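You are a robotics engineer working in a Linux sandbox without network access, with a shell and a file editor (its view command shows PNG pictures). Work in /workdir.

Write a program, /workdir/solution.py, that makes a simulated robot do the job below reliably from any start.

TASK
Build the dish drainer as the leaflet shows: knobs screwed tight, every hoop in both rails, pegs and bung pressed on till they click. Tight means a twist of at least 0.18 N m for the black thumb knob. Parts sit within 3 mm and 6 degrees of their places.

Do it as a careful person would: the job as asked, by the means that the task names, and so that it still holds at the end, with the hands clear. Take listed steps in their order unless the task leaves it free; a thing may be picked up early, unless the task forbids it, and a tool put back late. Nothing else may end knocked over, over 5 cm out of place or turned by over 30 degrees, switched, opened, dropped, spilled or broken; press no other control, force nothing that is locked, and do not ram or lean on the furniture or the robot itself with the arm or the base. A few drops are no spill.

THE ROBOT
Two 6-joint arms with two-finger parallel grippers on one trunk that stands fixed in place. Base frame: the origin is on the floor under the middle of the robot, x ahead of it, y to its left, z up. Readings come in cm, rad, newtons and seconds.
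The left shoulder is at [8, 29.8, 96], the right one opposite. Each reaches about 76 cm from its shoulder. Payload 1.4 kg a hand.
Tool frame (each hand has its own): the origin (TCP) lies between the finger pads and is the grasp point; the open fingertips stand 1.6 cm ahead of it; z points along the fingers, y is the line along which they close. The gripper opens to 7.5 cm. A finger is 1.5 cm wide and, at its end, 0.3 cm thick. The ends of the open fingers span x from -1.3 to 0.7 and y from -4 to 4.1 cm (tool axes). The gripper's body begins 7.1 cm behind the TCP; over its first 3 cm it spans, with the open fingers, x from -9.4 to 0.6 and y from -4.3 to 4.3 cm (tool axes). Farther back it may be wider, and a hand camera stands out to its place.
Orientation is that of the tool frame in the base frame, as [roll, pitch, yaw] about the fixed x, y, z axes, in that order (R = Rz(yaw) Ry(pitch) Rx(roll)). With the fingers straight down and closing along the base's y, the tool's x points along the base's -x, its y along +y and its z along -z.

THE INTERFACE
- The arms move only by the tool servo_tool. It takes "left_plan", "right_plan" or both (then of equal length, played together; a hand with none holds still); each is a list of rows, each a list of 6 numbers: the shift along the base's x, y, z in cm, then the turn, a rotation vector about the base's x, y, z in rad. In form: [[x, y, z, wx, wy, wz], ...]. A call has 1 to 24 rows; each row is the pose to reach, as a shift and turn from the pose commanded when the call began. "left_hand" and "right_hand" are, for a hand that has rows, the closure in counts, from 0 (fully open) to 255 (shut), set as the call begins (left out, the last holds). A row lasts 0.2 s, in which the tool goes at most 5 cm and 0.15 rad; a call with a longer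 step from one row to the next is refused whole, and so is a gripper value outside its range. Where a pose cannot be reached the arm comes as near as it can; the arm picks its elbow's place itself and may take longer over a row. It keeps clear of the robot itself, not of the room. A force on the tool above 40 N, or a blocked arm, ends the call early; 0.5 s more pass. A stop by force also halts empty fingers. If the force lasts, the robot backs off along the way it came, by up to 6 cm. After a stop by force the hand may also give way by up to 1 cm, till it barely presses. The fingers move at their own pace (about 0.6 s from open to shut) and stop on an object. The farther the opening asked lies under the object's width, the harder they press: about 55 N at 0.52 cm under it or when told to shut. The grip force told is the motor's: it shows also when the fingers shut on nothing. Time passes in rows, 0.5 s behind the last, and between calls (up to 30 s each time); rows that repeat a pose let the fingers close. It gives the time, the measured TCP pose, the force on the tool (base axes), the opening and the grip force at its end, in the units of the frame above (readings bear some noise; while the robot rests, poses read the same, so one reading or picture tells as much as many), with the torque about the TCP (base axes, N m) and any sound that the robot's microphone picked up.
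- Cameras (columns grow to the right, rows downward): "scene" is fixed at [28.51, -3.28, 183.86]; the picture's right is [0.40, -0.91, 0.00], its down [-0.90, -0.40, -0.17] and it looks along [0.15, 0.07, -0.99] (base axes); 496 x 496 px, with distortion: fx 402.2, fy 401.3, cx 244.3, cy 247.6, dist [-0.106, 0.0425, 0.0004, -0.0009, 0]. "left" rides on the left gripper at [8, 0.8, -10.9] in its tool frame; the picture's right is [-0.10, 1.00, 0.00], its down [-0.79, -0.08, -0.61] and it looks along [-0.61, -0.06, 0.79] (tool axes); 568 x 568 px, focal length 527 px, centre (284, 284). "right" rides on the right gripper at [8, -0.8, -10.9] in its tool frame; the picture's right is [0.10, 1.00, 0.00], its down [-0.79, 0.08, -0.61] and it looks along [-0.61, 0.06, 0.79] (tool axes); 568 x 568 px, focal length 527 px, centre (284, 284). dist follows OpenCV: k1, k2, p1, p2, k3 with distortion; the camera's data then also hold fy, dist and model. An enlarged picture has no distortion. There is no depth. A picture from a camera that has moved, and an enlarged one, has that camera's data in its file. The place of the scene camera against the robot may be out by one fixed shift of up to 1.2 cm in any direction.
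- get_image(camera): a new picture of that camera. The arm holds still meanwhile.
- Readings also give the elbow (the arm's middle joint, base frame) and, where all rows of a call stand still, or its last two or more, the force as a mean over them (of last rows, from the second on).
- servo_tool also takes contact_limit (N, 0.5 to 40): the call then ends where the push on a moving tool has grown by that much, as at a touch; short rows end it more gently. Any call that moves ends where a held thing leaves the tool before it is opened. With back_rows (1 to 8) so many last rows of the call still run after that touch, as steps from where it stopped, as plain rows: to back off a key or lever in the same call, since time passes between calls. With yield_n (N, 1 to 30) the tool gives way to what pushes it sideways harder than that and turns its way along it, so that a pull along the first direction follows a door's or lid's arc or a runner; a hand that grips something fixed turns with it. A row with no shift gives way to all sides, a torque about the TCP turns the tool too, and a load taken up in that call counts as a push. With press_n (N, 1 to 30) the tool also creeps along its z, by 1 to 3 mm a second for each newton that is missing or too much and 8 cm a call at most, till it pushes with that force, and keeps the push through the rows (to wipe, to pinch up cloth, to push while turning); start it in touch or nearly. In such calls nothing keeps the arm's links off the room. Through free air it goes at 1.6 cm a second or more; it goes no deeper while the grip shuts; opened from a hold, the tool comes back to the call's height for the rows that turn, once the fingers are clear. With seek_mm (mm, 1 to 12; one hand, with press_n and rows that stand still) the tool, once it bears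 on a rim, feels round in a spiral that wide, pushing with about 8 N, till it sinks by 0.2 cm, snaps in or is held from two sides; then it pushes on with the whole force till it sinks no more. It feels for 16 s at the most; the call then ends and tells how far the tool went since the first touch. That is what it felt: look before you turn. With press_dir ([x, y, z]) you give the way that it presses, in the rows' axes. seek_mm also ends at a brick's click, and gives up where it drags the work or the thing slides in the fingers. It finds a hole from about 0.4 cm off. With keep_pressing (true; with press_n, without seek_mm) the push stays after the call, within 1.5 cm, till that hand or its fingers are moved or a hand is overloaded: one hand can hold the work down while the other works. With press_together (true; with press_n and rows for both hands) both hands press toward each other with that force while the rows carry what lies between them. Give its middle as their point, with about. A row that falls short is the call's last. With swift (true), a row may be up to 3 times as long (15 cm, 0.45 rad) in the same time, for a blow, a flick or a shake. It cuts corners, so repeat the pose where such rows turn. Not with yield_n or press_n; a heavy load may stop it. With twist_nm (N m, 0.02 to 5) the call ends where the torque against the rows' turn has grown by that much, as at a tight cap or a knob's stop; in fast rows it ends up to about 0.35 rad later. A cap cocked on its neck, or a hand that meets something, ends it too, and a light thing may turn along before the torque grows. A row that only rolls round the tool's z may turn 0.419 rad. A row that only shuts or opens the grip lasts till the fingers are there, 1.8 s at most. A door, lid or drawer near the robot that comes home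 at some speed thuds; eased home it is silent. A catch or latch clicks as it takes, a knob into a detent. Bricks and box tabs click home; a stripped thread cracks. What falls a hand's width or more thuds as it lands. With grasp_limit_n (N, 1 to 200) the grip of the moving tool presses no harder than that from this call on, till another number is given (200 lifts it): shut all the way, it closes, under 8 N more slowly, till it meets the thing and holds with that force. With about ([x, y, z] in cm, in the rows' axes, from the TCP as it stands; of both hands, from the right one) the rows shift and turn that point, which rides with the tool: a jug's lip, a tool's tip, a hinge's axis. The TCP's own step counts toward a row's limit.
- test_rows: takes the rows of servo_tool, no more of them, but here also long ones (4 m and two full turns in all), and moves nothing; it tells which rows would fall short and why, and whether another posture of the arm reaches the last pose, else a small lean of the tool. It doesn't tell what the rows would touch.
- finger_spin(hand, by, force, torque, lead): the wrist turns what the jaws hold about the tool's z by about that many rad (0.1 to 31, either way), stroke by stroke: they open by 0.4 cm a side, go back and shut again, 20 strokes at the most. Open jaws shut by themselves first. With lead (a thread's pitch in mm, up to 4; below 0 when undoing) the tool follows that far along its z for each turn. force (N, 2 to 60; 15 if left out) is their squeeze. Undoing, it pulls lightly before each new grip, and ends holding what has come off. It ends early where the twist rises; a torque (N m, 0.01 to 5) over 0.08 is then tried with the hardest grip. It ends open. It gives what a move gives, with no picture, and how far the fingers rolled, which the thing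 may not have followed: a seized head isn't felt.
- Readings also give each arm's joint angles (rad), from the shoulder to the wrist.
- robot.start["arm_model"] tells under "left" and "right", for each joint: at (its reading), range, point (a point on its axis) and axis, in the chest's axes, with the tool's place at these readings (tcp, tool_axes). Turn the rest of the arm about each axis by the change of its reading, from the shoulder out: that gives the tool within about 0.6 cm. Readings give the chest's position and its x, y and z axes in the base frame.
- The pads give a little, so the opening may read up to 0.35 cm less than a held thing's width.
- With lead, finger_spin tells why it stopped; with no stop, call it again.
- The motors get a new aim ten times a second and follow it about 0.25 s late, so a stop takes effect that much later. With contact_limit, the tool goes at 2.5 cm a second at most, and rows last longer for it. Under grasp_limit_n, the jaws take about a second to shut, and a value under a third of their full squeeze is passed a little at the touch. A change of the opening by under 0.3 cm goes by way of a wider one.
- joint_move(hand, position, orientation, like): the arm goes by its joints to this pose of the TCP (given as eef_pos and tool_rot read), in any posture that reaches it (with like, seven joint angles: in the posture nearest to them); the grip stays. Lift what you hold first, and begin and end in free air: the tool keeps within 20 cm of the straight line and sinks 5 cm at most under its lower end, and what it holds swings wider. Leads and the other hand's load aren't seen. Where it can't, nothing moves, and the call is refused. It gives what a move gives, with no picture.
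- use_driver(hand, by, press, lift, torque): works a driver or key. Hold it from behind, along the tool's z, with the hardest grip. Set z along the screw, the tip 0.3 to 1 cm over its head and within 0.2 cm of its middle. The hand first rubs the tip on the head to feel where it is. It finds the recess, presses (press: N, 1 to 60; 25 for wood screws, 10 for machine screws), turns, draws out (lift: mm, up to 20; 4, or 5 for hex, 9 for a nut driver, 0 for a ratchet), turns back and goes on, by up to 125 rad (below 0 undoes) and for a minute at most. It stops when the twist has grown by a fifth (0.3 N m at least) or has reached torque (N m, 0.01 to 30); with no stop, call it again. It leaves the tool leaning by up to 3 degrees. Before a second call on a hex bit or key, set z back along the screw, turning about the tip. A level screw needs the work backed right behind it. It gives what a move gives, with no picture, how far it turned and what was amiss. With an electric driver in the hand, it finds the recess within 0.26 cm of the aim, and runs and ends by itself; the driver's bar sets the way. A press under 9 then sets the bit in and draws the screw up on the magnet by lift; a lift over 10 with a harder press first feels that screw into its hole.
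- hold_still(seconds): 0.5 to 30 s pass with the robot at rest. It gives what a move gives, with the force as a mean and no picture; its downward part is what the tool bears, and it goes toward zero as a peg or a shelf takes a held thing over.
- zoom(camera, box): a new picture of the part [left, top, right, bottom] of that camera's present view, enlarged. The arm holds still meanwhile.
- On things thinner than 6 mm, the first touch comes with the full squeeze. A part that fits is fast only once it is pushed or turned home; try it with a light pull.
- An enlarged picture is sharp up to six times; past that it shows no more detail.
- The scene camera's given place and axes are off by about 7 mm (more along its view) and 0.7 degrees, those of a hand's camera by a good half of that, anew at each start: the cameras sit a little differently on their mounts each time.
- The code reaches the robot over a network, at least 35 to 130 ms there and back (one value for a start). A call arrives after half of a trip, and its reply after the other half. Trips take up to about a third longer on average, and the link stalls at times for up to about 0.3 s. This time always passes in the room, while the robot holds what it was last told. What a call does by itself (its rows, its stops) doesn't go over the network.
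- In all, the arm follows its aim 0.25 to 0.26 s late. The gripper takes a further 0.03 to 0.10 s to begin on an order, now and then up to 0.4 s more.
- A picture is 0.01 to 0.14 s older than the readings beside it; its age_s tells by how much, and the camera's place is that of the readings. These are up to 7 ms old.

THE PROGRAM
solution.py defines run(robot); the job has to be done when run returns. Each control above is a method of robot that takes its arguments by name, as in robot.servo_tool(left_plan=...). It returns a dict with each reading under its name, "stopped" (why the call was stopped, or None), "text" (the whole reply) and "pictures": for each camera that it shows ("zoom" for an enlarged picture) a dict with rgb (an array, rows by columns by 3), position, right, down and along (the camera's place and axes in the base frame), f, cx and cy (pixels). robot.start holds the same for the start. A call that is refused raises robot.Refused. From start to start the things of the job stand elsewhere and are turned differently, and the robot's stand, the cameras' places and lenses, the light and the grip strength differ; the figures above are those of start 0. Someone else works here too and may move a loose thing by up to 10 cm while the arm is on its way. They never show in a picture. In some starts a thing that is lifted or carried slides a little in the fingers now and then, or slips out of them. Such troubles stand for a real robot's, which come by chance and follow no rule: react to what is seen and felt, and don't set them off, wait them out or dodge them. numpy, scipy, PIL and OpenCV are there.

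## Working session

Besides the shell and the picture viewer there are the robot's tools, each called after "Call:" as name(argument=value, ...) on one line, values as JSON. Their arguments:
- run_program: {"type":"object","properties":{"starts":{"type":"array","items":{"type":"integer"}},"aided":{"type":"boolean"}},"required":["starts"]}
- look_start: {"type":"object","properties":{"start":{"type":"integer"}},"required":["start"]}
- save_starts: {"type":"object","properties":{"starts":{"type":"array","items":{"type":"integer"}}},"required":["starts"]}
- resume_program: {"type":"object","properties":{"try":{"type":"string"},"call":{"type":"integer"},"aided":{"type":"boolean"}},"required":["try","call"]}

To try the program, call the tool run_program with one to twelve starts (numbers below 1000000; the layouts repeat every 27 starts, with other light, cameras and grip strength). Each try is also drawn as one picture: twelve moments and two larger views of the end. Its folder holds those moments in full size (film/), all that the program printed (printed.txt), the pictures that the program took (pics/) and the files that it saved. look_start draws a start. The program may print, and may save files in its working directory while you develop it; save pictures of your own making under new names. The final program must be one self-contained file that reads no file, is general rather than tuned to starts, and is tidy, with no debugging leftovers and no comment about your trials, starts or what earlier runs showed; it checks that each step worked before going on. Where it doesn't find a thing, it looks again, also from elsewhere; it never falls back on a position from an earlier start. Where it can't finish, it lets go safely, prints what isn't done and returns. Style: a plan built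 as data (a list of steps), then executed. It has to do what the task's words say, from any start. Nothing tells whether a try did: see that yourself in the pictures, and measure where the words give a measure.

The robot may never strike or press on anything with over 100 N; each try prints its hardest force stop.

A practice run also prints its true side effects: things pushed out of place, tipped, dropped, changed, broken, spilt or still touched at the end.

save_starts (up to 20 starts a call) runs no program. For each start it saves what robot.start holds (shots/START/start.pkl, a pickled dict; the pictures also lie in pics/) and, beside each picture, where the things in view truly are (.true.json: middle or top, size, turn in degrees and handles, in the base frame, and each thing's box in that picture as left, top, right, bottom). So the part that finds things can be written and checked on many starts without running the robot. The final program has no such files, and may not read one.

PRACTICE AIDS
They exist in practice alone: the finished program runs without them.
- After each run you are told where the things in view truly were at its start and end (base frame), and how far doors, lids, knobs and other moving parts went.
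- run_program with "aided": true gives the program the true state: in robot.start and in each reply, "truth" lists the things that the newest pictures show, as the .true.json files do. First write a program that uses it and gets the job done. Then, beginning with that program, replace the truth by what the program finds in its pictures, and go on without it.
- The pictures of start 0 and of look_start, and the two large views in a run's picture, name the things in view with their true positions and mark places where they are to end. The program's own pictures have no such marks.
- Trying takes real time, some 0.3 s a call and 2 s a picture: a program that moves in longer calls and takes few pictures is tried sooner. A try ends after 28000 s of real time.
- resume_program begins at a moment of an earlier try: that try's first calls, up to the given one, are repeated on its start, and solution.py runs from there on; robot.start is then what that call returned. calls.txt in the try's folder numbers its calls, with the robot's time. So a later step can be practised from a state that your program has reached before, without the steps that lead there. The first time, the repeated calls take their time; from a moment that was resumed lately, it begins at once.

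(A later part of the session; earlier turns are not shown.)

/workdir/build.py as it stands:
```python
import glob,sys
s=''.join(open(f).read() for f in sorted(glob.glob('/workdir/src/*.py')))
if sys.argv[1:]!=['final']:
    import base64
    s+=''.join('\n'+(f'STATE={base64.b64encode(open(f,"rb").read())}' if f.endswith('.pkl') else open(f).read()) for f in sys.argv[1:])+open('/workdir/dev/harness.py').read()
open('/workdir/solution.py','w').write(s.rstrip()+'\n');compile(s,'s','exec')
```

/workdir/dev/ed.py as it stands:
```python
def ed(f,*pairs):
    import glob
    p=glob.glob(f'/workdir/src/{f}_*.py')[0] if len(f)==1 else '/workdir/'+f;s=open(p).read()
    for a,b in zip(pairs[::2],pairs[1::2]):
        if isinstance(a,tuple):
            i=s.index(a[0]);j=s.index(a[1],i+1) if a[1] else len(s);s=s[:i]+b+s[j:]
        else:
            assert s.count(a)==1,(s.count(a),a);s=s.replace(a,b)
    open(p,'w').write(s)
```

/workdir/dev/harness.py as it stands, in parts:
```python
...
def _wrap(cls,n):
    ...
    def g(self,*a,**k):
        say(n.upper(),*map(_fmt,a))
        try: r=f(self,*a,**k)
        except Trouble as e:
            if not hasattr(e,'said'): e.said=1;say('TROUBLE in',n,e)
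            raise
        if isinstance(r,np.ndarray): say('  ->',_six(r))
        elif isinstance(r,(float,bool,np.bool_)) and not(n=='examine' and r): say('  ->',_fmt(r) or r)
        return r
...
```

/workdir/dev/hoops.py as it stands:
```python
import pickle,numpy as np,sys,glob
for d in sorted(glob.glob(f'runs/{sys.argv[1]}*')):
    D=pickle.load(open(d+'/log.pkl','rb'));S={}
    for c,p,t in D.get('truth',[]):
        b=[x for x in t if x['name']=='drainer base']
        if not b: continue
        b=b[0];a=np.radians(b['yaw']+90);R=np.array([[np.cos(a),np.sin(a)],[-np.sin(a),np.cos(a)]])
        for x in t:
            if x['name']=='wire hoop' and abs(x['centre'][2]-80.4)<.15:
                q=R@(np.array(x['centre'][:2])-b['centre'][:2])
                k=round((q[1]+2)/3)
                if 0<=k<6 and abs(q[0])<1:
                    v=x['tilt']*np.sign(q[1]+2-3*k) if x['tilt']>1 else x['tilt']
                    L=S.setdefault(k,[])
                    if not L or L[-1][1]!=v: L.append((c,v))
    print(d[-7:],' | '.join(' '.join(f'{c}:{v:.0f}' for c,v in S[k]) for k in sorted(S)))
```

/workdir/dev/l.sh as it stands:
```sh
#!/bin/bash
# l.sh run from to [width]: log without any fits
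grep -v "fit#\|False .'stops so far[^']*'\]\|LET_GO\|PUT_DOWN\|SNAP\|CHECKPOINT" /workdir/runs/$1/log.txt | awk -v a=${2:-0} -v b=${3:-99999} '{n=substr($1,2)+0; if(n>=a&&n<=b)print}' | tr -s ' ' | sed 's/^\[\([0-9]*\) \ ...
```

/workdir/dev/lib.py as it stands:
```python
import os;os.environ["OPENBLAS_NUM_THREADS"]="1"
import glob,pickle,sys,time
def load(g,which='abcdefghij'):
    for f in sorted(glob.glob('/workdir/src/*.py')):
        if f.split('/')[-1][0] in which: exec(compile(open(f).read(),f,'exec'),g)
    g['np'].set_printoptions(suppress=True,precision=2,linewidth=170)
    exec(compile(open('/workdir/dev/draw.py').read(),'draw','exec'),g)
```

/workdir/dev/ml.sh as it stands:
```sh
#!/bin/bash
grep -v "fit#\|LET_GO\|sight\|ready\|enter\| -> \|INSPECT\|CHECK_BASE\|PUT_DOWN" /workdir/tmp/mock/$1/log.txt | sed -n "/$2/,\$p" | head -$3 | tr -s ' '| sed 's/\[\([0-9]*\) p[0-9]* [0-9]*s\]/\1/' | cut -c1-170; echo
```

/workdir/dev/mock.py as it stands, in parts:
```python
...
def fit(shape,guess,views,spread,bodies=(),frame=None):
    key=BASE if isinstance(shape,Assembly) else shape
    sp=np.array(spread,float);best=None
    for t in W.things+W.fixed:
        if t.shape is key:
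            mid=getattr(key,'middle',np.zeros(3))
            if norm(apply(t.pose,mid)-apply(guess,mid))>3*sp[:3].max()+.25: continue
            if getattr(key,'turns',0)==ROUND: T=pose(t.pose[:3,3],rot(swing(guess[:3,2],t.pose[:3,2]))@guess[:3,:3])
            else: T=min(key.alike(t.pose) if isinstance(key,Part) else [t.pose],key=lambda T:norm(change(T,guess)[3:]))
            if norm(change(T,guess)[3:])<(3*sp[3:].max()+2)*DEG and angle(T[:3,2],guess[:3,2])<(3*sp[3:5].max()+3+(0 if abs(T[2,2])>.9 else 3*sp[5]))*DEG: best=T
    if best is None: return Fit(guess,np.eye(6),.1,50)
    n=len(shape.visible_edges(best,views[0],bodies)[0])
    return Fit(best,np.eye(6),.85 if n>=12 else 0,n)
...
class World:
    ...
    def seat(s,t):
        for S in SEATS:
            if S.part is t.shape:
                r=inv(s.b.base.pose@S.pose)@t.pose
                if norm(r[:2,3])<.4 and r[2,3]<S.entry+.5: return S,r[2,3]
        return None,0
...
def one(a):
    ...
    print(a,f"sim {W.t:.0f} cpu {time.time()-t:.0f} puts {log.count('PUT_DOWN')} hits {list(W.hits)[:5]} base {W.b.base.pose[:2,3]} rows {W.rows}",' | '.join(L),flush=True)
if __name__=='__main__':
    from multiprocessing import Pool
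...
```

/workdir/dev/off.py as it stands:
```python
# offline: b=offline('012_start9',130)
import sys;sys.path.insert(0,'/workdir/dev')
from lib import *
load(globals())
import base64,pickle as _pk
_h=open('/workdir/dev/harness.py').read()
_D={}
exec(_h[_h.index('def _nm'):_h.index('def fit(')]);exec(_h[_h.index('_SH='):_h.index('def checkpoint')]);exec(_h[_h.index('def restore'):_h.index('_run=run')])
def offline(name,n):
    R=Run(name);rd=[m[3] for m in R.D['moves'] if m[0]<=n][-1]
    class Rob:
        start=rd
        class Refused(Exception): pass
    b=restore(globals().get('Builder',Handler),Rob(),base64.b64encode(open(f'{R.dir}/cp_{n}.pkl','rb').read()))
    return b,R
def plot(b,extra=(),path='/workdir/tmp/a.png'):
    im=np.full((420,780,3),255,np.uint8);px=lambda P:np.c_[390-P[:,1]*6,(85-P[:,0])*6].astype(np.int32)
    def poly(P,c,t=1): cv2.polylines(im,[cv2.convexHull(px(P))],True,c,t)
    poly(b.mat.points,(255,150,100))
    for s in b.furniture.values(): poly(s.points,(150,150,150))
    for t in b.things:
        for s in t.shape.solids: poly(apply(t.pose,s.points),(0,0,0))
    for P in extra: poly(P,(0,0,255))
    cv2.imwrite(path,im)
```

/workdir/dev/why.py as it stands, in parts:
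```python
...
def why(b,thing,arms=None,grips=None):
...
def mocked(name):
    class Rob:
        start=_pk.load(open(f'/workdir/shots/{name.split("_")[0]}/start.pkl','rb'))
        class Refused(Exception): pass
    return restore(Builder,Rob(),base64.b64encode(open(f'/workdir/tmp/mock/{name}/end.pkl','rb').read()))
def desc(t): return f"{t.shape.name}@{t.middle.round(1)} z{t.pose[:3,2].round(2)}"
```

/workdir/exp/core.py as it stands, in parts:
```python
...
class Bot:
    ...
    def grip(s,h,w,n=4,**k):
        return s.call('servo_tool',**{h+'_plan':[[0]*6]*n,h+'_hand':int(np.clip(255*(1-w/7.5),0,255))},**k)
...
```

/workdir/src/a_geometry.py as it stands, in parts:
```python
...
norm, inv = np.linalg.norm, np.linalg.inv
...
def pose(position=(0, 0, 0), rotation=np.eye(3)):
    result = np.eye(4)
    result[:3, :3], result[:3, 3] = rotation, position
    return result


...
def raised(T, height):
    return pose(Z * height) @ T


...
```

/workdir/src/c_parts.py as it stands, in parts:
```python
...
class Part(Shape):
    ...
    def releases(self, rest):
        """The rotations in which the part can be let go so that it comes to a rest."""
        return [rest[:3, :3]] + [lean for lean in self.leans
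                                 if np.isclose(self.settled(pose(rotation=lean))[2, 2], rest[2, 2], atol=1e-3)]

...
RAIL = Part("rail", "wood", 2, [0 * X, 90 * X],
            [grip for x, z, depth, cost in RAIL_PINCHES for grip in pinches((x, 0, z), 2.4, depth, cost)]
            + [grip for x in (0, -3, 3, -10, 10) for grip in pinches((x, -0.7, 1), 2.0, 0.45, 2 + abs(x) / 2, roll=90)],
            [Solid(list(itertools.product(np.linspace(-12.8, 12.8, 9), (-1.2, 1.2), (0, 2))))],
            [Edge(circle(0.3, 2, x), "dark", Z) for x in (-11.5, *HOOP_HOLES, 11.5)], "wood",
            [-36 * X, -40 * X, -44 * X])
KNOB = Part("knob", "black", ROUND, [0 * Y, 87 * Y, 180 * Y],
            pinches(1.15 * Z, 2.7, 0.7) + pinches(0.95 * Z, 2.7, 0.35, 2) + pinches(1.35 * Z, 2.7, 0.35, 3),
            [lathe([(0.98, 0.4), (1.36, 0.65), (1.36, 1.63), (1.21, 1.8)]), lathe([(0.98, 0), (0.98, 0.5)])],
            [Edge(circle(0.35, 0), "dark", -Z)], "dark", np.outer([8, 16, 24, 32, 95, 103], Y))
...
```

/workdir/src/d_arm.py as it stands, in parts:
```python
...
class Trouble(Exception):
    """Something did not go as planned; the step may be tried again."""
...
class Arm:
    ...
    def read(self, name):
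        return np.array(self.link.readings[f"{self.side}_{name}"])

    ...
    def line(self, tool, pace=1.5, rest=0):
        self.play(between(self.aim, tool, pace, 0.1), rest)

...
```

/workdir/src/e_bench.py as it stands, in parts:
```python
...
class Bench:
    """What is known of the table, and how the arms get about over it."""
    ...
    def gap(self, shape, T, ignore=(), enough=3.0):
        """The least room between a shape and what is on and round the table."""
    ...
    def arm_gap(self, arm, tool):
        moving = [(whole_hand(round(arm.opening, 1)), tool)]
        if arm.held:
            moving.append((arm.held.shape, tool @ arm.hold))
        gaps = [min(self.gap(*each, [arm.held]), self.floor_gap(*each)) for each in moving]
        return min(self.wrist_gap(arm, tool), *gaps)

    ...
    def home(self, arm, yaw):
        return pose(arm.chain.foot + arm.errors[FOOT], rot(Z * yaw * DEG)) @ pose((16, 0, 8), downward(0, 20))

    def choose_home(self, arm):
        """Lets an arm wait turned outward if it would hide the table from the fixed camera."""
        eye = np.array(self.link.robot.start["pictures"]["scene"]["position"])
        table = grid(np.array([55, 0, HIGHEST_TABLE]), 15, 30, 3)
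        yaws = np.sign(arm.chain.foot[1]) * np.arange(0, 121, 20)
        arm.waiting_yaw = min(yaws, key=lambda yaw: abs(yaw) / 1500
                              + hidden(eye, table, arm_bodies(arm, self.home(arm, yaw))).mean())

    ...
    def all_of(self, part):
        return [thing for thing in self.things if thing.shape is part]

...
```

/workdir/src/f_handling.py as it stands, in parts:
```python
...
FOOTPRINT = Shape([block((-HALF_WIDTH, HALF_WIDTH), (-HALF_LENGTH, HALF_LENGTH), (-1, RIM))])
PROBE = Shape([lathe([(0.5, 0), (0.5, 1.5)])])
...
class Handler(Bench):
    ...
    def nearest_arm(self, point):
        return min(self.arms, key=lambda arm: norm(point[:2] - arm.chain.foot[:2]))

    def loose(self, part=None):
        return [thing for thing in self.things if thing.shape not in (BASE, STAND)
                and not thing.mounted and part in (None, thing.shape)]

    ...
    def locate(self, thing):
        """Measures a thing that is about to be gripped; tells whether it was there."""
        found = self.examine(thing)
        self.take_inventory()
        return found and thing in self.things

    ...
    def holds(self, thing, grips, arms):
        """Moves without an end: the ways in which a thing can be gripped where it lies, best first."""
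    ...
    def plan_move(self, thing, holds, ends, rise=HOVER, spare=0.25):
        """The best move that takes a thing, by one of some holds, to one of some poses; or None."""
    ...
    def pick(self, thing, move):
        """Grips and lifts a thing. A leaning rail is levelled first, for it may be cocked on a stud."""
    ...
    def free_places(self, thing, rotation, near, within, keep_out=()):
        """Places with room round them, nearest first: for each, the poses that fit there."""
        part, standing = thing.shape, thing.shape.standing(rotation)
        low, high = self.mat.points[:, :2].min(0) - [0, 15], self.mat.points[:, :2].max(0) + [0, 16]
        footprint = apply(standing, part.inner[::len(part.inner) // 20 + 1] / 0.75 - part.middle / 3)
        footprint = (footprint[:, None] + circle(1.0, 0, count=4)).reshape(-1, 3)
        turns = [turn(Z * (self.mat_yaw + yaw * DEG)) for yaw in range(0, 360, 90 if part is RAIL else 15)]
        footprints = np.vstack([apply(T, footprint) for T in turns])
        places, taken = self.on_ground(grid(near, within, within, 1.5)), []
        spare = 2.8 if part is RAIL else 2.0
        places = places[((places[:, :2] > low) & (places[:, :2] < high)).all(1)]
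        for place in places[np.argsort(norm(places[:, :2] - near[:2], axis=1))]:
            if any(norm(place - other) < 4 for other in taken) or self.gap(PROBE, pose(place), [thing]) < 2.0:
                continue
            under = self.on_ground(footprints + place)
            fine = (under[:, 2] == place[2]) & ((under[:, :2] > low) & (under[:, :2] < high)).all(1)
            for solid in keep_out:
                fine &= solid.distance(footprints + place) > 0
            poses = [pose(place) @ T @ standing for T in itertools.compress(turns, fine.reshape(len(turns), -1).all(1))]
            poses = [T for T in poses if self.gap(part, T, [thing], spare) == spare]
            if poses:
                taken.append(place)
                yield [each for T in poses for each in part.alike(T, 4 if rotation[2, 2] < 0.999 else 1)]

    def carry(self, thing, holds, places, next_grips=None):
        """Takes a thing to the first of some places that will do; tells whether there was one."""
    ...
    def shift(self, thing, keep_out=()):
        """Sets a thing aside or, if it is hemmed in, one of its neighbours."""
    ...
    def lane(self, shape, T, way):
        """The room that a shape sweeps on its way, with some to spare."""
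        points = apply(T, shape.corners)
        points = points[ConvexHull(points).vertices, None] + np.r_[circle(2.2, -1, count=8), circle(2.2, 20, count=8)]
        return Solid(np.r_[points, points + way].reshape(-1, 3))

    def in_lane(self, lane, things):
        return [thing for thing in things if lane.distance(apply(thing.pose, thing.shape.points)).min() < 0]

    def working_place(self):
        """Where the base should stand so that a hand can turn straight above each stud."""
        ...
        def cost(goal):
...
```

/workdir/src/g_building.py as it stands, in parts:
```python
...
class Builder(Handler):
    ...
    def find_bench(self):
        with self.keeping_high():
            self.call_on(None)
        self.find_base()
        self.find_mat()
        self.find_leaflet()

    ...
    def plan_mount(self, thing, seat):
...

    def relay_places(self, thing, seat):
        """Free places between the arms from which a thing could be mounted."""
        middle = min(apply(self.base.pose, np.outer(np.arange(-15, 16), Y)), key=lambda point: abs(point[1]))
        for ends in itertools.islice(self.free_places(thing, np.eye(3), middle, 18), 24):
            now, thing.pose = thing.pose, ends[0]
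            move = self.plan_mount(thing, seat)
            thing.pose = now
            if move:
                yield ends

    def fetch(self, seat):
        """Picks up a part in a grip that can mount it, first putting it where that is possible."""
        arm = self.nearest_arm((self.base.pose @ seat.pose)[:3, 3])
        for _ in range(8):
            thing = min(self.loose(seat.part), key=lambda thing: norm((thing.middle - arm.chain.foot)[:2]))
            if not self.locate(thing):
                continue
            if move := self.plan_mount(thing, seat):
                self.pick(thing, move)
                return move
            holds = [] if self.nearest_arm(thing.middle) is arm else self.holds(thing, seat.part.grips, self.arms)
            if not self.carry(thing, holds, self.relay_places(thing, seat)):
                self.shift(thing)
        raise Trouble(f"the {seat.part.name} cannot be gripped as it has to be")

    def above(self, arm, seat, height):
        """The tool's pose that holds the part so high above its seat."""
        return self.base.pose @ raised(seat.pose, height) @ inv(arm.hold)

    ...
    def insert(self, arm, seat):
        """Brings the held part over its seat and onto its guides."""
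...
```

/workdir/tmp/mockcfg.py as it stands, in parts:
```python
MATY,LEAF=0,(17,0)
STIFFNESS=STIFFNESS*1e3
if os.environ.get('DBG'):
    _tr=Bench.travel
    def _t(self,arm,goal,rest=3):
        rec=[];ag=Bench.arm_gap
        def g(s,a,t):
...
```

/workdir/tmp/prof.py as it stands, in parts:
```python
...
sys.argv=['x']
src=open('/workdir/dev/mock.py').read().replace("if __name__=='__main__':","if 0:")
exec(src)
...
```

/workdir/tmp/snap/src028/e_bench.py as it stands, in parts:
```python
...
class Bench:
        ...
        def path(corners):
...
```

```bash
cd /workdir; cat tmp/m.txt; dev/l.sh 032_start55 0 700 150 | grep -v "turn \|REGRIP\|ready\|BIASED" | sed 's/ hold \[[^]]*\]//' | awk '/-> \[/{c++; if(k&&c>2&&$1<520)next} /mount knob/{k=1;c=0} {print}' | head -120; python dev/hoops.py 032
```

```text
11 sim 1260 cpu 86 puts 8 hits [] base [37.  1.] rows [30, 31, 30, 30] The dish drainer is built.
3 sim 1436 cpu 94 puts 13 hits [] base [40. -3.] rows [30, 30, 30, 30] The dish drainer is built.
7 sim 1239 cpu 72 puts 8 hits [] base [40.4 -5. ] rows [30, 30, 29, 30] The dish drainer is built.
2 sim 1385 cpu 80 puts 12 hits [] base [42.9 -5.6] rows [30, 30, 30, 30] The dish drainer is built.
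8:1 sim 1189 cpu 63 puts 7 hits [] base [39.1  1. ] rows [30, 30, 29, 30] The dish drainer is built.
13 sim 1453 cpu 86 puts 14 hits [] base [39.1 -1.8] rows [30, 30, 30, 30] The dish drainer is built.
10 sim 237 cpu 44 puts 3 hits [] base [52. 11.] rows [] bring the base within reach: the knob cannot be gripped where it lies | bring the base within reach:  | Not done: bring the base within reach
5 sim 1472 cpu 72 puts 13 hits [] base [38.  0.] rows [23, 24, 29, 30] The dish drainer is built.
15 sim 1281 cpu 61 puts 9 hits [601] base [37. 10.] rows [21, 20, 30, 30] The dish drainer is built.
16 sim 1301 cpu 59 puts 9 hits [] base [43.1 -5. ] rows [30, 30, 29, 30] The dish drainer is built.
6 sim 1251 cpu 50 puts 8 hits [] base [41. -7.] rows [29, 30, 30, 30] The dish drainer is built.
0 sim 1182 cpu 57 puts 8 hits [] base [39. 13.] rows [16, 16, 30, 30] The dish drainer is built.
[315 p-1 0s] ===== mount rail 1
[315 p-1 0s] EXAMINE rail@[46.38 55.4 73.49] T0
[315 p-1 0s] JM 710.9 [0. -0.01 -0.01]
320 p1 SET_ASIDE rail@[51.76 56.84 73.4] T0 
320 p1 -> False
320 p1 EXAMINE rail@[46.34 59.84 73.46] T0
324 p3 SET_ASIDE rail@[46.18 59.99 73.37] T0 
324 p3 GRASP rail@[46.18 59.99 73.37] T0 move(left c=10.3 g=6.00 z0=[-0.13 0. -0.99] to [55.48 19.5 74.07] x1=[-0.01 0.99 0.13])
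338 p6 -> True
338 p6 EXAMINE rail@[55.38 19.47 74.27] T0
341 p7 GRASP rail@[55.51 19.77 73.91] T1 move(left c=3.7 g=0.00 z0=[0.02 -0. -1.] to [45.22 18.12 74.69] x1=[0.02 1. -0.])
353 p10 sight [-0.52 0. 6.15 -0.52 -0.45 6.03] F [4.8 -1. 0.6] 0.06 
355 p11 sight [0.03 -0.01 4.48 0.03 -0.18 4.3] F [-0.4 0.9 2.2] 0.04 
359 p11 enter False [-0.21 0.04 3.03 -0.21 -0.04 2.92] F [0. -1.2 12.1] -0.03 
361 p12 sight [0.03 -0.12 4.4 0.03 -0.08 4.25] F [0.4 0.2 1.9] -0.08 
366 p12 REPLY servo_tool True ['the left tool went since the first touch: [0.07, 0.4, -3.06]', 'stopped in row 5 (left hand): it sank and bears again,
369 p12 enter True [-0.54 -0.05 1.27 -0.52 0.05 2.09] F [0.5 -1.1 1.2] 0.01 
369 p12 enter True [-0.54 -0.05 1.27 -0.52 0.05 2.09] F [0.5 -1.1 1.2] 0.01 
371 p13 sight [-0.21 -0.1 0.4 -0.21 -0.02 -0.18] F [2.8 -0.5 3.2] 0.02 
373 p14 sight [-0.22 -0.07 0.17 -0.21 -0.01 -0.35] F [-4.6 2.8 6.4] 0.04 
377 p15 INSPECT rail@[45.13 17.68 74.53] T1 v15
377 p15 -> [-0.07 -0.04 -0.27 0.37 -1.28 -0.14]
377 p15 ===== mount rail 2
377 p15 EXAMINE rail@[51.76 56.84 73.4] T0
381 p16 GRASP rail@[52.18 56.81 73.02] T0 move(left c=3.8 g=0.75 z0=[0.38 -0. -0.92] to [35.21 17.78 74.69] x1=[0.02 0.92 -0.38])
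392 p19 sight [0.41 -0.2 5.85 0.42 -0.32 6.41] F [-0.6 0.3 2.5] 0.05 
394 p20 sight [-0.09 -0.03 4.09 -0.09 -0.21 4.27] F [-0.3 0.3 1.8] 0.04 
399 p20 enter True [-0.01 -0.06 1.68 -0.01 -0.03 1.63] F [-0.2 -0.4 2.7] 0.03 
401 p21 sight [0.17 -0.13 -0.01 0.17 -0.08 -0.09] F [0.9 0.5 1.6] -0.03 
404 p22 INSPECT rail@[35.16 18.08 74.71] T1 v22
404 p22 -> [0.04 -0.06 0.05 0.67 0.5 0.]
404 p22 ===== mount knob 1
404 p22 EXAMINE knob@[37.33 -27.05 73.96] T0
406 p22 JM 1.7000000000000455 [0. 0. 0.01]
409 p23 GRASP knob@[36.98 -27.16 74.05] T0 move(right c=3.3 g=0.50 z0=[0.24 -0.09 -0.97] to [39.79 7.18 74.69] x1=[-0.97 -0.01 -0.26])
423 p26 EXAMINE knob@[39.59 7.19 74.96] T0
428 p27 GRASP knob@[39.66 6.66 74.77] T0 move(left c=4.1 g=0.00 z0=[0. -0. -1.] to [45.62 29.53 76.69] x1=[0.03 1. -0.])
438 p30 sight [0.37 0.2 3.93] F [7.3 0.3 -2.7] 0.05 
440 p31 sight [-0.1 0.21 2.44] F [0.2 0.3 2.6] -0.03 
444 p31 enter True [0.04 0.11 0.68] F [-3.2 0.3 4.6] 0.01 
449 p32 -> 0.63
455 p33 -> 0.60
461 p34 -> 0.57
467 p35 -> 0.53
473 p36 -> 0.49
478 p37 -> 0.46
483 p38 -> 0.42
488 p39 -> 0.38
493 p40 -> 0.35
498 p41 -> 0.31
503 p42 -> 0.28
508 p43 -> 0.25
513 p44 -> 0.22
518 p45 -> 0.18
524 p46 -> 0.14
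530 p47 -> 0.10
535 p48 -> 0.06
536 p48 REPLY servo_tool True ['stopped in row 4 (left hand): the torque grew by the amount asked']
536 p48 TIGHTEN left 
539 p48 -> True
542 p49 INSPECT knob@[45.49 29.56 76.61] T0 v49
542 p49 -> [-0. 0.01 0.08 0. -0. -0.]
542 p49 ===== mount bung 1
542 p49 EXAMINE bung@[57.96 -25.45 74.] T0
547 p50 GRASP bung@[58.02 -25.48 73.85] T2 move(right c=8.1 g=0.50 z0=[0.23 -0.03 -0.97] to [38.81 -4.2 74.63] x1=[-0.85 -0.46 -0.26])
557 p53 sight [-0.57 -0.23 3.44] F [7.2 4.7 -2.] -0.06 
559 p54 sight [-0.08 -0.09 2.35] F [0.5 -0.1 3.5] -0.07 
562 p54 REPLY servo_tool True ['the right tool went since the first touch: [0.0, -0.01, -0.49]', 'heard: snap', 'stopped in row 5 (right hand): it san
562 p54 -> True
562 p54 enter True [0.08 0.09 0.02] F [-6. -5.6 4.7] -0.01 snap
566 p55 INSPECT bung@[38.93 -3.94 77.12] T0 v55
566 p55 -> [0.01 -0. 0.12 0.01 0.1 0.]
566 p55 ===== mount hoop 1
566 p55 EXAMINE hoop@[38.6 42.56 74.39] T0
571 p56 GRASP hoop@[38.59 42.38 74.1] T2 move(left c=2.6 g=0.00 z0=[0.4 0. -0.92] to [39.87 11.02 74.69] x1=[-1. 0.02 -0.])
581 p59 sight [-0.15 0.42 5.15 -0.15 0.41 5.17] F [-0.2 -0.4 1.7] 0.09 
583 p60 sight [0.06 0.22 3.31 0.06 0.25 3.32] F [-1.3 0.6 2.1] -0.07 
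587 p60 enter True [-0.04 -0.03 0.67 -0.04 -0.05 0.72] F [-0.5 0.8 2.4] -0.06 
589 p61 sight [-0.06 0.07 0.19 -0.06 0.07 0.2] F [-0.5 0.3 2.7] -0.07 
592 p62 INSPECT hoop@[39.94 10.63 74.94] T0 v62
592 p62 -> [0.01 0.01 -0.11 -0.93 0.33 -0.05]
592 p62 ===== mount hoop 2
592 p62 EXAMINE hoop@[43.2 42.6 74.4] T0
595 p63 GRASP hoop@[42.8 42.36 74.24] T0 move(left c=2.9 g=0.00 z0=[0.37 -0.01 -0.93] to [40.14 13.63 74.69] x1=[-1. 0.02 -0.])
606 p66 sight [0.03 0.07 5.07 0.03 -0. 5.1] F [-1.4 0.3 1.3] 0.05 
608 p67 sight [-0.03 0.06 3.24 -0.03 0.01 3.3] F [-0.6 0.5 2.1] 0.03 
612 p67 enter True [-0.12 -0.01 0.57 -0.12 0.02 0.6] F [-0.4 0.7 3.] 0.01 
614 p68 sight [-0.08 0.1 0.12 -0.08 0.13 0.14] F [-0.3 -0.2 3.] -0.04 
617 p69 INSPECT hoop@[39.96 13.58 74.87] T0 v69
617 p69 -> [0.01 0.01 -0.09 -0.41 0.55 0.12]
617 p69 ===== mount hoop 3
617 p69 EXAMINE hoop@[47.8 42.63 74.41] T0
620 p70 GRASP hoop@[47.79 42.57 74.33] T1 move(left c=3.0 g=0.00 z0=[0.4 -0. -0.92] to [40.22 16.69 74.69] x1=[-1. 0.02 -0.])
630 p73 sight [-0.17 0.29 4.97 -0.17 0.19 5.] F [-6.8 1.1 -0.6] 0.04 
632 p74 sight [-0.02 0.26 3.17 -0.02 0.18 3.18] F [-0.3 -0.1 2.3] 0.07 
636 p74 enter True [-0.08 0.08 0.49 -0.08 0.1 0.51] F [-0.3 0.3 1.7] 0.04 
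638 p75 sight [-0.12 0.12 0.01 -0.12 0.13 0.01] F [3.4 -1.6 3.] -0.01 
641 p76 INSPECT hoop@[40.11 16.83 74.76] T0 v76
641 p76 -> [0. 0.01 -0.11 -0.19 0.44 0.26]
641 p76 ===== mount hoop 4
641 p76 EXAMINE hoop@[52.4 42.67 74.41] T0
644 p77 GRASP hoop@[52.03 42.59 74.17] T2 move(left c=3.0 g=0.00 z0=[0.36 0.03 -0.93] to [40.26 19.69 74.69] x1=[-1. 0.02 -0.])
655 p80 sight [-0.13 0.14 5.07 -0.13 0.02 5.15] F [-2. 0.4 1.5] 0.07 
657 p81 sight [-0.11 -0.22 3.35 -0.11 -0.27 3.41] F [0.1 -1. 2.3] 0.03 
661 p81 enter True [-0.04 0. 0.64 -0.04 0.02 0.64] F [-0.6 0. 2.7] 0.05 
663 p82 sight [-0.05 0.05 0.09 -0.05 0.09 0.11] F [-0.4 -1.2 2.6] -0.04 
666 p83 INSPECT hoop@[40.17 19.69 74.77] T0 v83
666 p83 -> [0. -0. -0.13 -0.92 0.36 0.19]
start55 592:1 | 617:1 | 638:1 | 666:2
```

```bash
cd /workdir; python - <<'E'
import sys;sys.path.insert(0,'dev')
from ed import ed
ed('g','''        arm.line(raised(arm.aim, (self.above(arm, seat, height) - arm.aim)[2, 3]), 0.3, rest=1)
''','''        arm.line(raised(arm.aim, min((self.above(arm, seat, height) - arm.aim)[2, 3], 0)), 0.3, rest=1)
''')
E
dev/ml.sh 10_0 "bring the" 22; cat > tmp/t3.py <<'E'
exec(open('/workdir/dev/off.py').read());exec(open('/workdir/dev/why.py').read())
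b=mocked('10_0');print(b.base.pose[:3,3],b.mat.points.min(0),b.mat.points.max(0))
for t in b.all_of(KNOB):
    h=b.holds(t,KNOB.grips,b.arms);print(desc(t),len(h),[(m.arm.side,m.grip.pitch,m.grip.cost.round(1)) for m in h[:8]])
    if not h: why(b,t)
E
python tmp/t3.py
```

```text
33 ===== bring the base within reach
33 EXAMINE rail@[31.5 16. 74.7] T0
36 SET_ASIDE rail@[31.5 16. 74.7] T0 
36 GRASP rail@[31.5 16. 74.7] T0 move(left c=2.9 g=0.00 z0=[ 0. -0. -1.] to [42. 55.49 74. ] x1=[-1. 0. -0.])
50 EXAMINE rail@[37.5 16. 74.7] T0
54 SET_ASIDE rail@[37.5 16. 74.7] T0 
54 GRASP rail@[37.5 16. 74.7] T0 move(left c=3.0 g=0.25 z0=[ 0. -0.13 -0.99] to [42. 61.49 74. ] x1=[-0.99 0. -0.13])
68 EXAMINE cup@[ 33.7 -10.3 74.7] T0
72 SET_ASIDE cup@[ 33.7 -10.3 74.7] T0 
72 GRASP cup@[ 33.7 -10.3 74.7] T0 move(right c=2.7 g=0.00 z0=[-0. 0. -1.] to [ 42. -25.51 74.7 ] x1=[-1. 0. -0.])
85 EXAMINE knob@[27.38 24.5 74.45] T25
93 SET_ASIDE knob@[27.38 24.5 74.45] T25 
93 RECOVER
95 EXAMINE knob@[27.38 24.5 74.45] T25
100 SET_ASIDE knob@[27.38 24.5 74.45] T25 
100 RECOVER
102 EXAMINE knob@[27.38 24.5 74.45] T25
107 SET_ASIDE knob@[27.38 24.5 74.45] T25 
107 CHECKPOINT 107 
107 ===== take the hands away

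[52.  11.  74.7] [ 27.9 -30.1  34.7] [64.1 52.1 74.7]
knob@[27.  24.5 75.3] z[-0.42  0.    0.91] 9 [('left', np.float64(-37.5), np.float64(1.2)), ('left', np.float64(-45.0), np.float64(1.5)), ('left', np.float64(-52.5), np.float64(1.8)), ('left', np.float64(-37.5), np.float64(3.2)), ('left', np.float64(-45.0), np.float64(3.5)), ('left', np.float64(-52.5), np.float64(3.8)), ('left', np.float64(-37.5), np.float64(4.2)), ('left', np.float64(-45.0), np.float64(4.5))]
knob@[ 48.1 -20.4  75.6] z[0. 0. 1.] 10 [('right', np.float64(-7.5), np.float64(3.2)), ('right', np.float64(0.0), np.float64(2.0)), ('right', np.float64(-7.5), np.float64(2.2)), ('right', np.float64(0.0), np.float64(3.0)), ('right', np.float64(22.5), np.float64(2.8)), ('right', np.float64(-15.0), np.float64(2.5)), ('right', np.float64(22.5), np.float64(3.8)), ('right', np.float64(-15.0), np.float64(3.5))]
knob@[ 26.1 -13.4  74.9] z[0. 0. 1.] 21 [('right', np.float64(-15.0), np.float64(0.5)), ('right', np.float64(-22.5), np.float64(0.8)), ('right', np.float64(0.0), np.float64(3.0)), ('right', np.float64(22.5), np.float64(0.8)), ('right', np.float64(-7.5), np.float64(3.2)), ('right', np.float64(7.5), np.float64(3.2)), ('right', np.float64(-15.0), np.float64(3.5)), ('right', np.float64(15.0), np.float64(3.5))]
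knob@[ 28.9 -17.7  75.6] z[0. 0. 1.] 39 [('right', np.float64(0.0), np.float64(0.0)), ('right', np.float64(-7.5), np.float64(0.2)), ('right', np.float64(7.5), np.float64(0.2)), ('right', np.float64(-15.0), np.float64(0.5)), ('right', np.float64(15.0), np.float64(0.5)), ('right', np.float64(-22.5), np.float64(0.8)), ('right', np.float64(22.5), np.float64(0.8)), ('right', np.float64(30.0), np.float64(1.0))]
```

```bash
cd /workdir; cat > tmp/t3.py <<'E'
exec(open('/workdir/dev/off.py').read());exec(open('/workdir/dev/why.py').read())
b=mocked('10_0');t=b.all_of(KNOB)[0];h=b.holds(t,KNOB.grips,b.arms)
way=b.working_place()-b.base.pose[:3,3];lanes=[b.lane(FOOTPRINT,b.base.pose,way)];print(way)
for rotation in KNOB.releases(KNOB.rests[0]):
    out=[]
    for ends in itertools.islice(b.free_places(t,rotation,b.arms[0].chain.foot+36*X,36,lanes),40):
        m=b.plan_move(t,h,ends,spare=1.0);m2=b.plan_move(t,h,ends,spare=.25)
        out.append(f"{ends[0][:2,3].round().astype(int)}{'Y' if m else 'y' if m2 else ''}")
    print(np.degrees(np.arccos(rotation[2,2])).round(),*out)
E
python tmp/t3.py
```

```text
[-15.  -1.   0.]
0.0 [58 55] [58 60] [58 64]
8.0 [58 55] [58 60] [46 66] [52 66] [58 64]
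16.0 [59 54] [58 58] [48 66] [58 63] [55 66] [61 66]
24.0 [59 54] [58 58] [58 63] [55 66] [61 66]
32.0 [59 54] [58 58] [58 63] [55 66] [61 66]
```

```bash
cd /workdir; cat > tmp/e5.py <<'E'
import sys;sys.path.insert(0,'dev')
from ed import ed
ed('f',
'''        spare = 2.8 if part is RAIL else 2.0
''','',
'''"""Places with room round them, nearest first: for each, the poses that fit there."""''','''"""Free places, the roomy and the near ones first: for each, the poses that fit there."""''',
('''        for place in places[np.argsort(''','''                continue
            under ='''),
'''        places = places[np.argsort(norm(places[:, :2] - near[:2], axis=1))]
        for spare, place in itertools.product((2.8, 2.0) if part is RAIL else (2.0, 1.0), places):
            if any(norm(place - other) < 2 * min(spare, 2) for other in taken):
                continue
            if self.gap(PROBE, pose(place), [thing]) < spare:
''')
ed('g',
'''    def relay_places(self, thing, seat):''','''    def relay_places(self, thing, seat, lane):''',
'''middle, 18), 24)''','''middle, 18, [lane]), 24)''',
('''        """Picks up a part in a grip that can mount it''','''        raise Trouble(f"the {seat.part.name} cannot be gripped as it has to be")'''),
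'''        """Picks up a part in a grip that can mount it, after clearing its seat and putting it handy."""
        place = self.base.pose @ seat.pose
        arm, lane = self.nearest_arm(place[:3, 3]), self.lane(seat.part, place, Z)
        for _ in range(8):
            blocking = self.in_lane(lane, self.loose())
            thing = min(blocking or self.loose(seat.part),
                        key=lambda thing: (thing.shape is seat.part, norm((thing.middle - arm.chain.foot)[:2])))
            if not self.locate(thing):
                continue
            if thing.shape is seat.part and len(blocking) < 2:
                if move := self.plan_mount(thing, seat):
                    self.pick(thing, move)
                    return move
                if self.nearest_arm(thing.middle) is not arm and self.carry(
                        thing, self.holds(thing, seat.part.grips, self.arms), self.relay_places(thing, seat, lane)):
                    continue
            self.shift(thing, [lane])
''')
E
python tmp/e5.py; python build.py; time python dev/mock.py 10 10:1 7:1 4 9 12 14 1
```

```text
10:1 sim 1251 cpu 61 puts 8 hits [] base [37. 11.] rows [18, 20, 29, 30] The dish drainer is built.
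10 sim 1368 cpu 67 puts 11 hits [293] base [37. 10.] rows [21, 20, 30, 30] The dish drainer is built.
7:1 sim 1222 cpu 53 puts 8 hits [] base [40.4 -5. ] rows [30, 30, 29, 30] The dish drainer is built.
4 sim 1358 cpu 73 puts 11 hits [] base [39.2 -2.8] rows [30, 30, 30, 30] The dish drainer is built.
9 sim 1298 cpu 70 puts 10 hits [] base [38.9 -2.7] rows [30, 30, 30, 30] The dish drainer is built.
12 sim 1348 cpu 64 puts 11 hits [] base [35.2  4.5] rows [30, 31, 30, 30] The dish drainer is built.
14 sim 1240 cpu 53 puts 9 hits [] base [40.7 -4.7] rows [25, 30, 29, 30] The dish drainer is built.
1 sim 1214 cpu 53 puts 8 hits [] base [39. 13.] rows [16, 16, 30, 30] The dish drainer is built.
real	4m18.032s
user	8m11.362s
sys	0m0.567s
```

```bash
cd /workdir; for d in runs/024* runs/028* runs/029*; do awk -v d=$d '/ GRASP /{n++; g=$0} /TROUBLE.*(slipped|left the tool|leaves|no longer|dropped|lost|not seen in the f|turned in)/{print d,n,substr($0,1,150)}' $d/log.txt; done | sed 's/runs.//; s/TROUBLE in//'
```

```text
024_start10 9 [347 p97 779s]  put_down the knob is not seen in the fingers
024_start10 9 [349 p98 781s]  put_down the knob is not seen in the fingers
024_start10 9 [351 p99 783s]  put_down the knob is not seen in the fingers
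024_start10 9 [353 p100 785s]  put_down the knob is not seen in the fingers
024_start10 9 [355 p101 788s]  put_down the knob is not seen in the fingers
024_start10 9 [357 p102 790s]  put_down the knob is not seen in the fingers
024_start4 1 [134 p44 338s]  put_down the left arm was stopped: stopped in row 13 (left hand): the held thing left the tool; the commanded pose is now th
028_start30 2 [148 p48 350s]  put_down the left arm was stopped: stopped in row 1 (left hand): the held thing left the tool; the commanded pose is now the
029_start56 8 [314 p92 740s]  put_down the right arm was stopped: stopped in row 1 (right hand): the held thing left the tool; the commanded pose is now t
029_start61 2 [163 p55 366s]  put_down the left arm was stopped: stopped in row 1 (left hand): the held thing left the tool; the commanded pose is now the
029_start64 1 [206 p70 463s]  put_down the left arm was stopped: stopped in row 1 (left hand): the held thing left the tool; the commanded pose is now the
```

```bash
cd /workdir; for d in runs/028_start3[03] runs/029*; do awk -v d=$d '/ GRASP /{n++; g=$5 $6 $7} /TROUBLE/{print d,n,g,substr($0,1,135)}' $d/log.txt; done | sed 's/runs.//; s/TROUBLE in//; s/the [a-z]* arm was stopped: //' | grep -v start70 | cut -c1-150
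```

```text
028_start30 2 rail@[30.3717.0574.47] [148 p48 350s]  put_down stopped in row 1 (left hand): the held thing left the tool; the commanded 
028_start30 9 knob@[35.32-33.8 [367 p100 788s]  examine the right arm has no clear way
028_start33 5 rail@[25.965.875.21] [278 p81 654s]  grasp the rail has moved
029_start56 8 rail@[50.05-1.2176.35] [314 p92 740s]  put_down stopped in row 1 (right hand): the held thing left the tool; the commande
029_start57 1 rail@[43.414.4673.81] [189 p67 445s]  grasp the rail has moved
029_start57 5 knob@[32.36-9.0674.13] [265 p86 626s]  grasp the knob has moved
029_start57 27 divider@[39.68-28.73 [1264 p303 2428s]  inspect the divider is not in its place
029_start61 2 rail@[31.1610.9173.52] [163 p55 366s]  put_down stopped in row 1 (left hand): the held thing left the tool; the commanded 
029_start62 7 knob@[35.52-23.76 [323 p93 714s]  grasp stopped in row 14 (right hand): the force on the tool passed its limit at 46
029_start64 1 rail@[31.9315.473.6 [206 p70 463s]  put_down stopped in row 1 (left hand): the held thing left the tool; the commanded 
029_start67 22 cup@[41.4-26.58 [903 p217 1806s]  grasp the cup has moved
```

```bash
cd /workdir; python build.py; mkdir -p tmp/snap/src033; cp src/*.py tmp/snap/src033/
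```

```text
(no output)
```

```bash
cd /workdir; grep -n "choose_home" src/*.py
```

```text
src/e_bench.py:147:    def choose_home(self, arm):
```

```bash
cd /workdir; python - <<'E'
import sys;sys.path.insert(0,'dev')
from ed import ed
ed('g','''    def find_bench(self):
''','''    def find_bench(self):
        for arm in self.arms:
            self.choose_home(arm)
''')
E
cat > tmp/t4.py <<'E'
import sys
sys.argv=['x']
exec(open('/workdir/dev/mock.py').read().replace("if __name__=='__main__':","if 0:"))
def ch(b,arm):
    arm.waiting_yaw=120*(arm.side=='left');print([round(b.arm_gap(arm,b.home(arm,y)),1) for y in range(0,121,20)],file=sys.stderr)
Bench.choose_home=ch
one('9')
E
python tmp/t4.py; python build.py; cp src/*.py tmp/snap/src033/
```

```text
9 sim 1344 cpu 82 puts 10 hits [] base [38.9 -2.7] rows [30, 30, 30, 30] The dish drainer is built.[3.0, 3.0, 3.0, 3.0, 3.0, 3.0, 3.0]
[3.0, 3.0, np.float64(2.7), np.float64(1.3), np.float64(1.3), np.float64(1.3), np.float64(1.3)]
```

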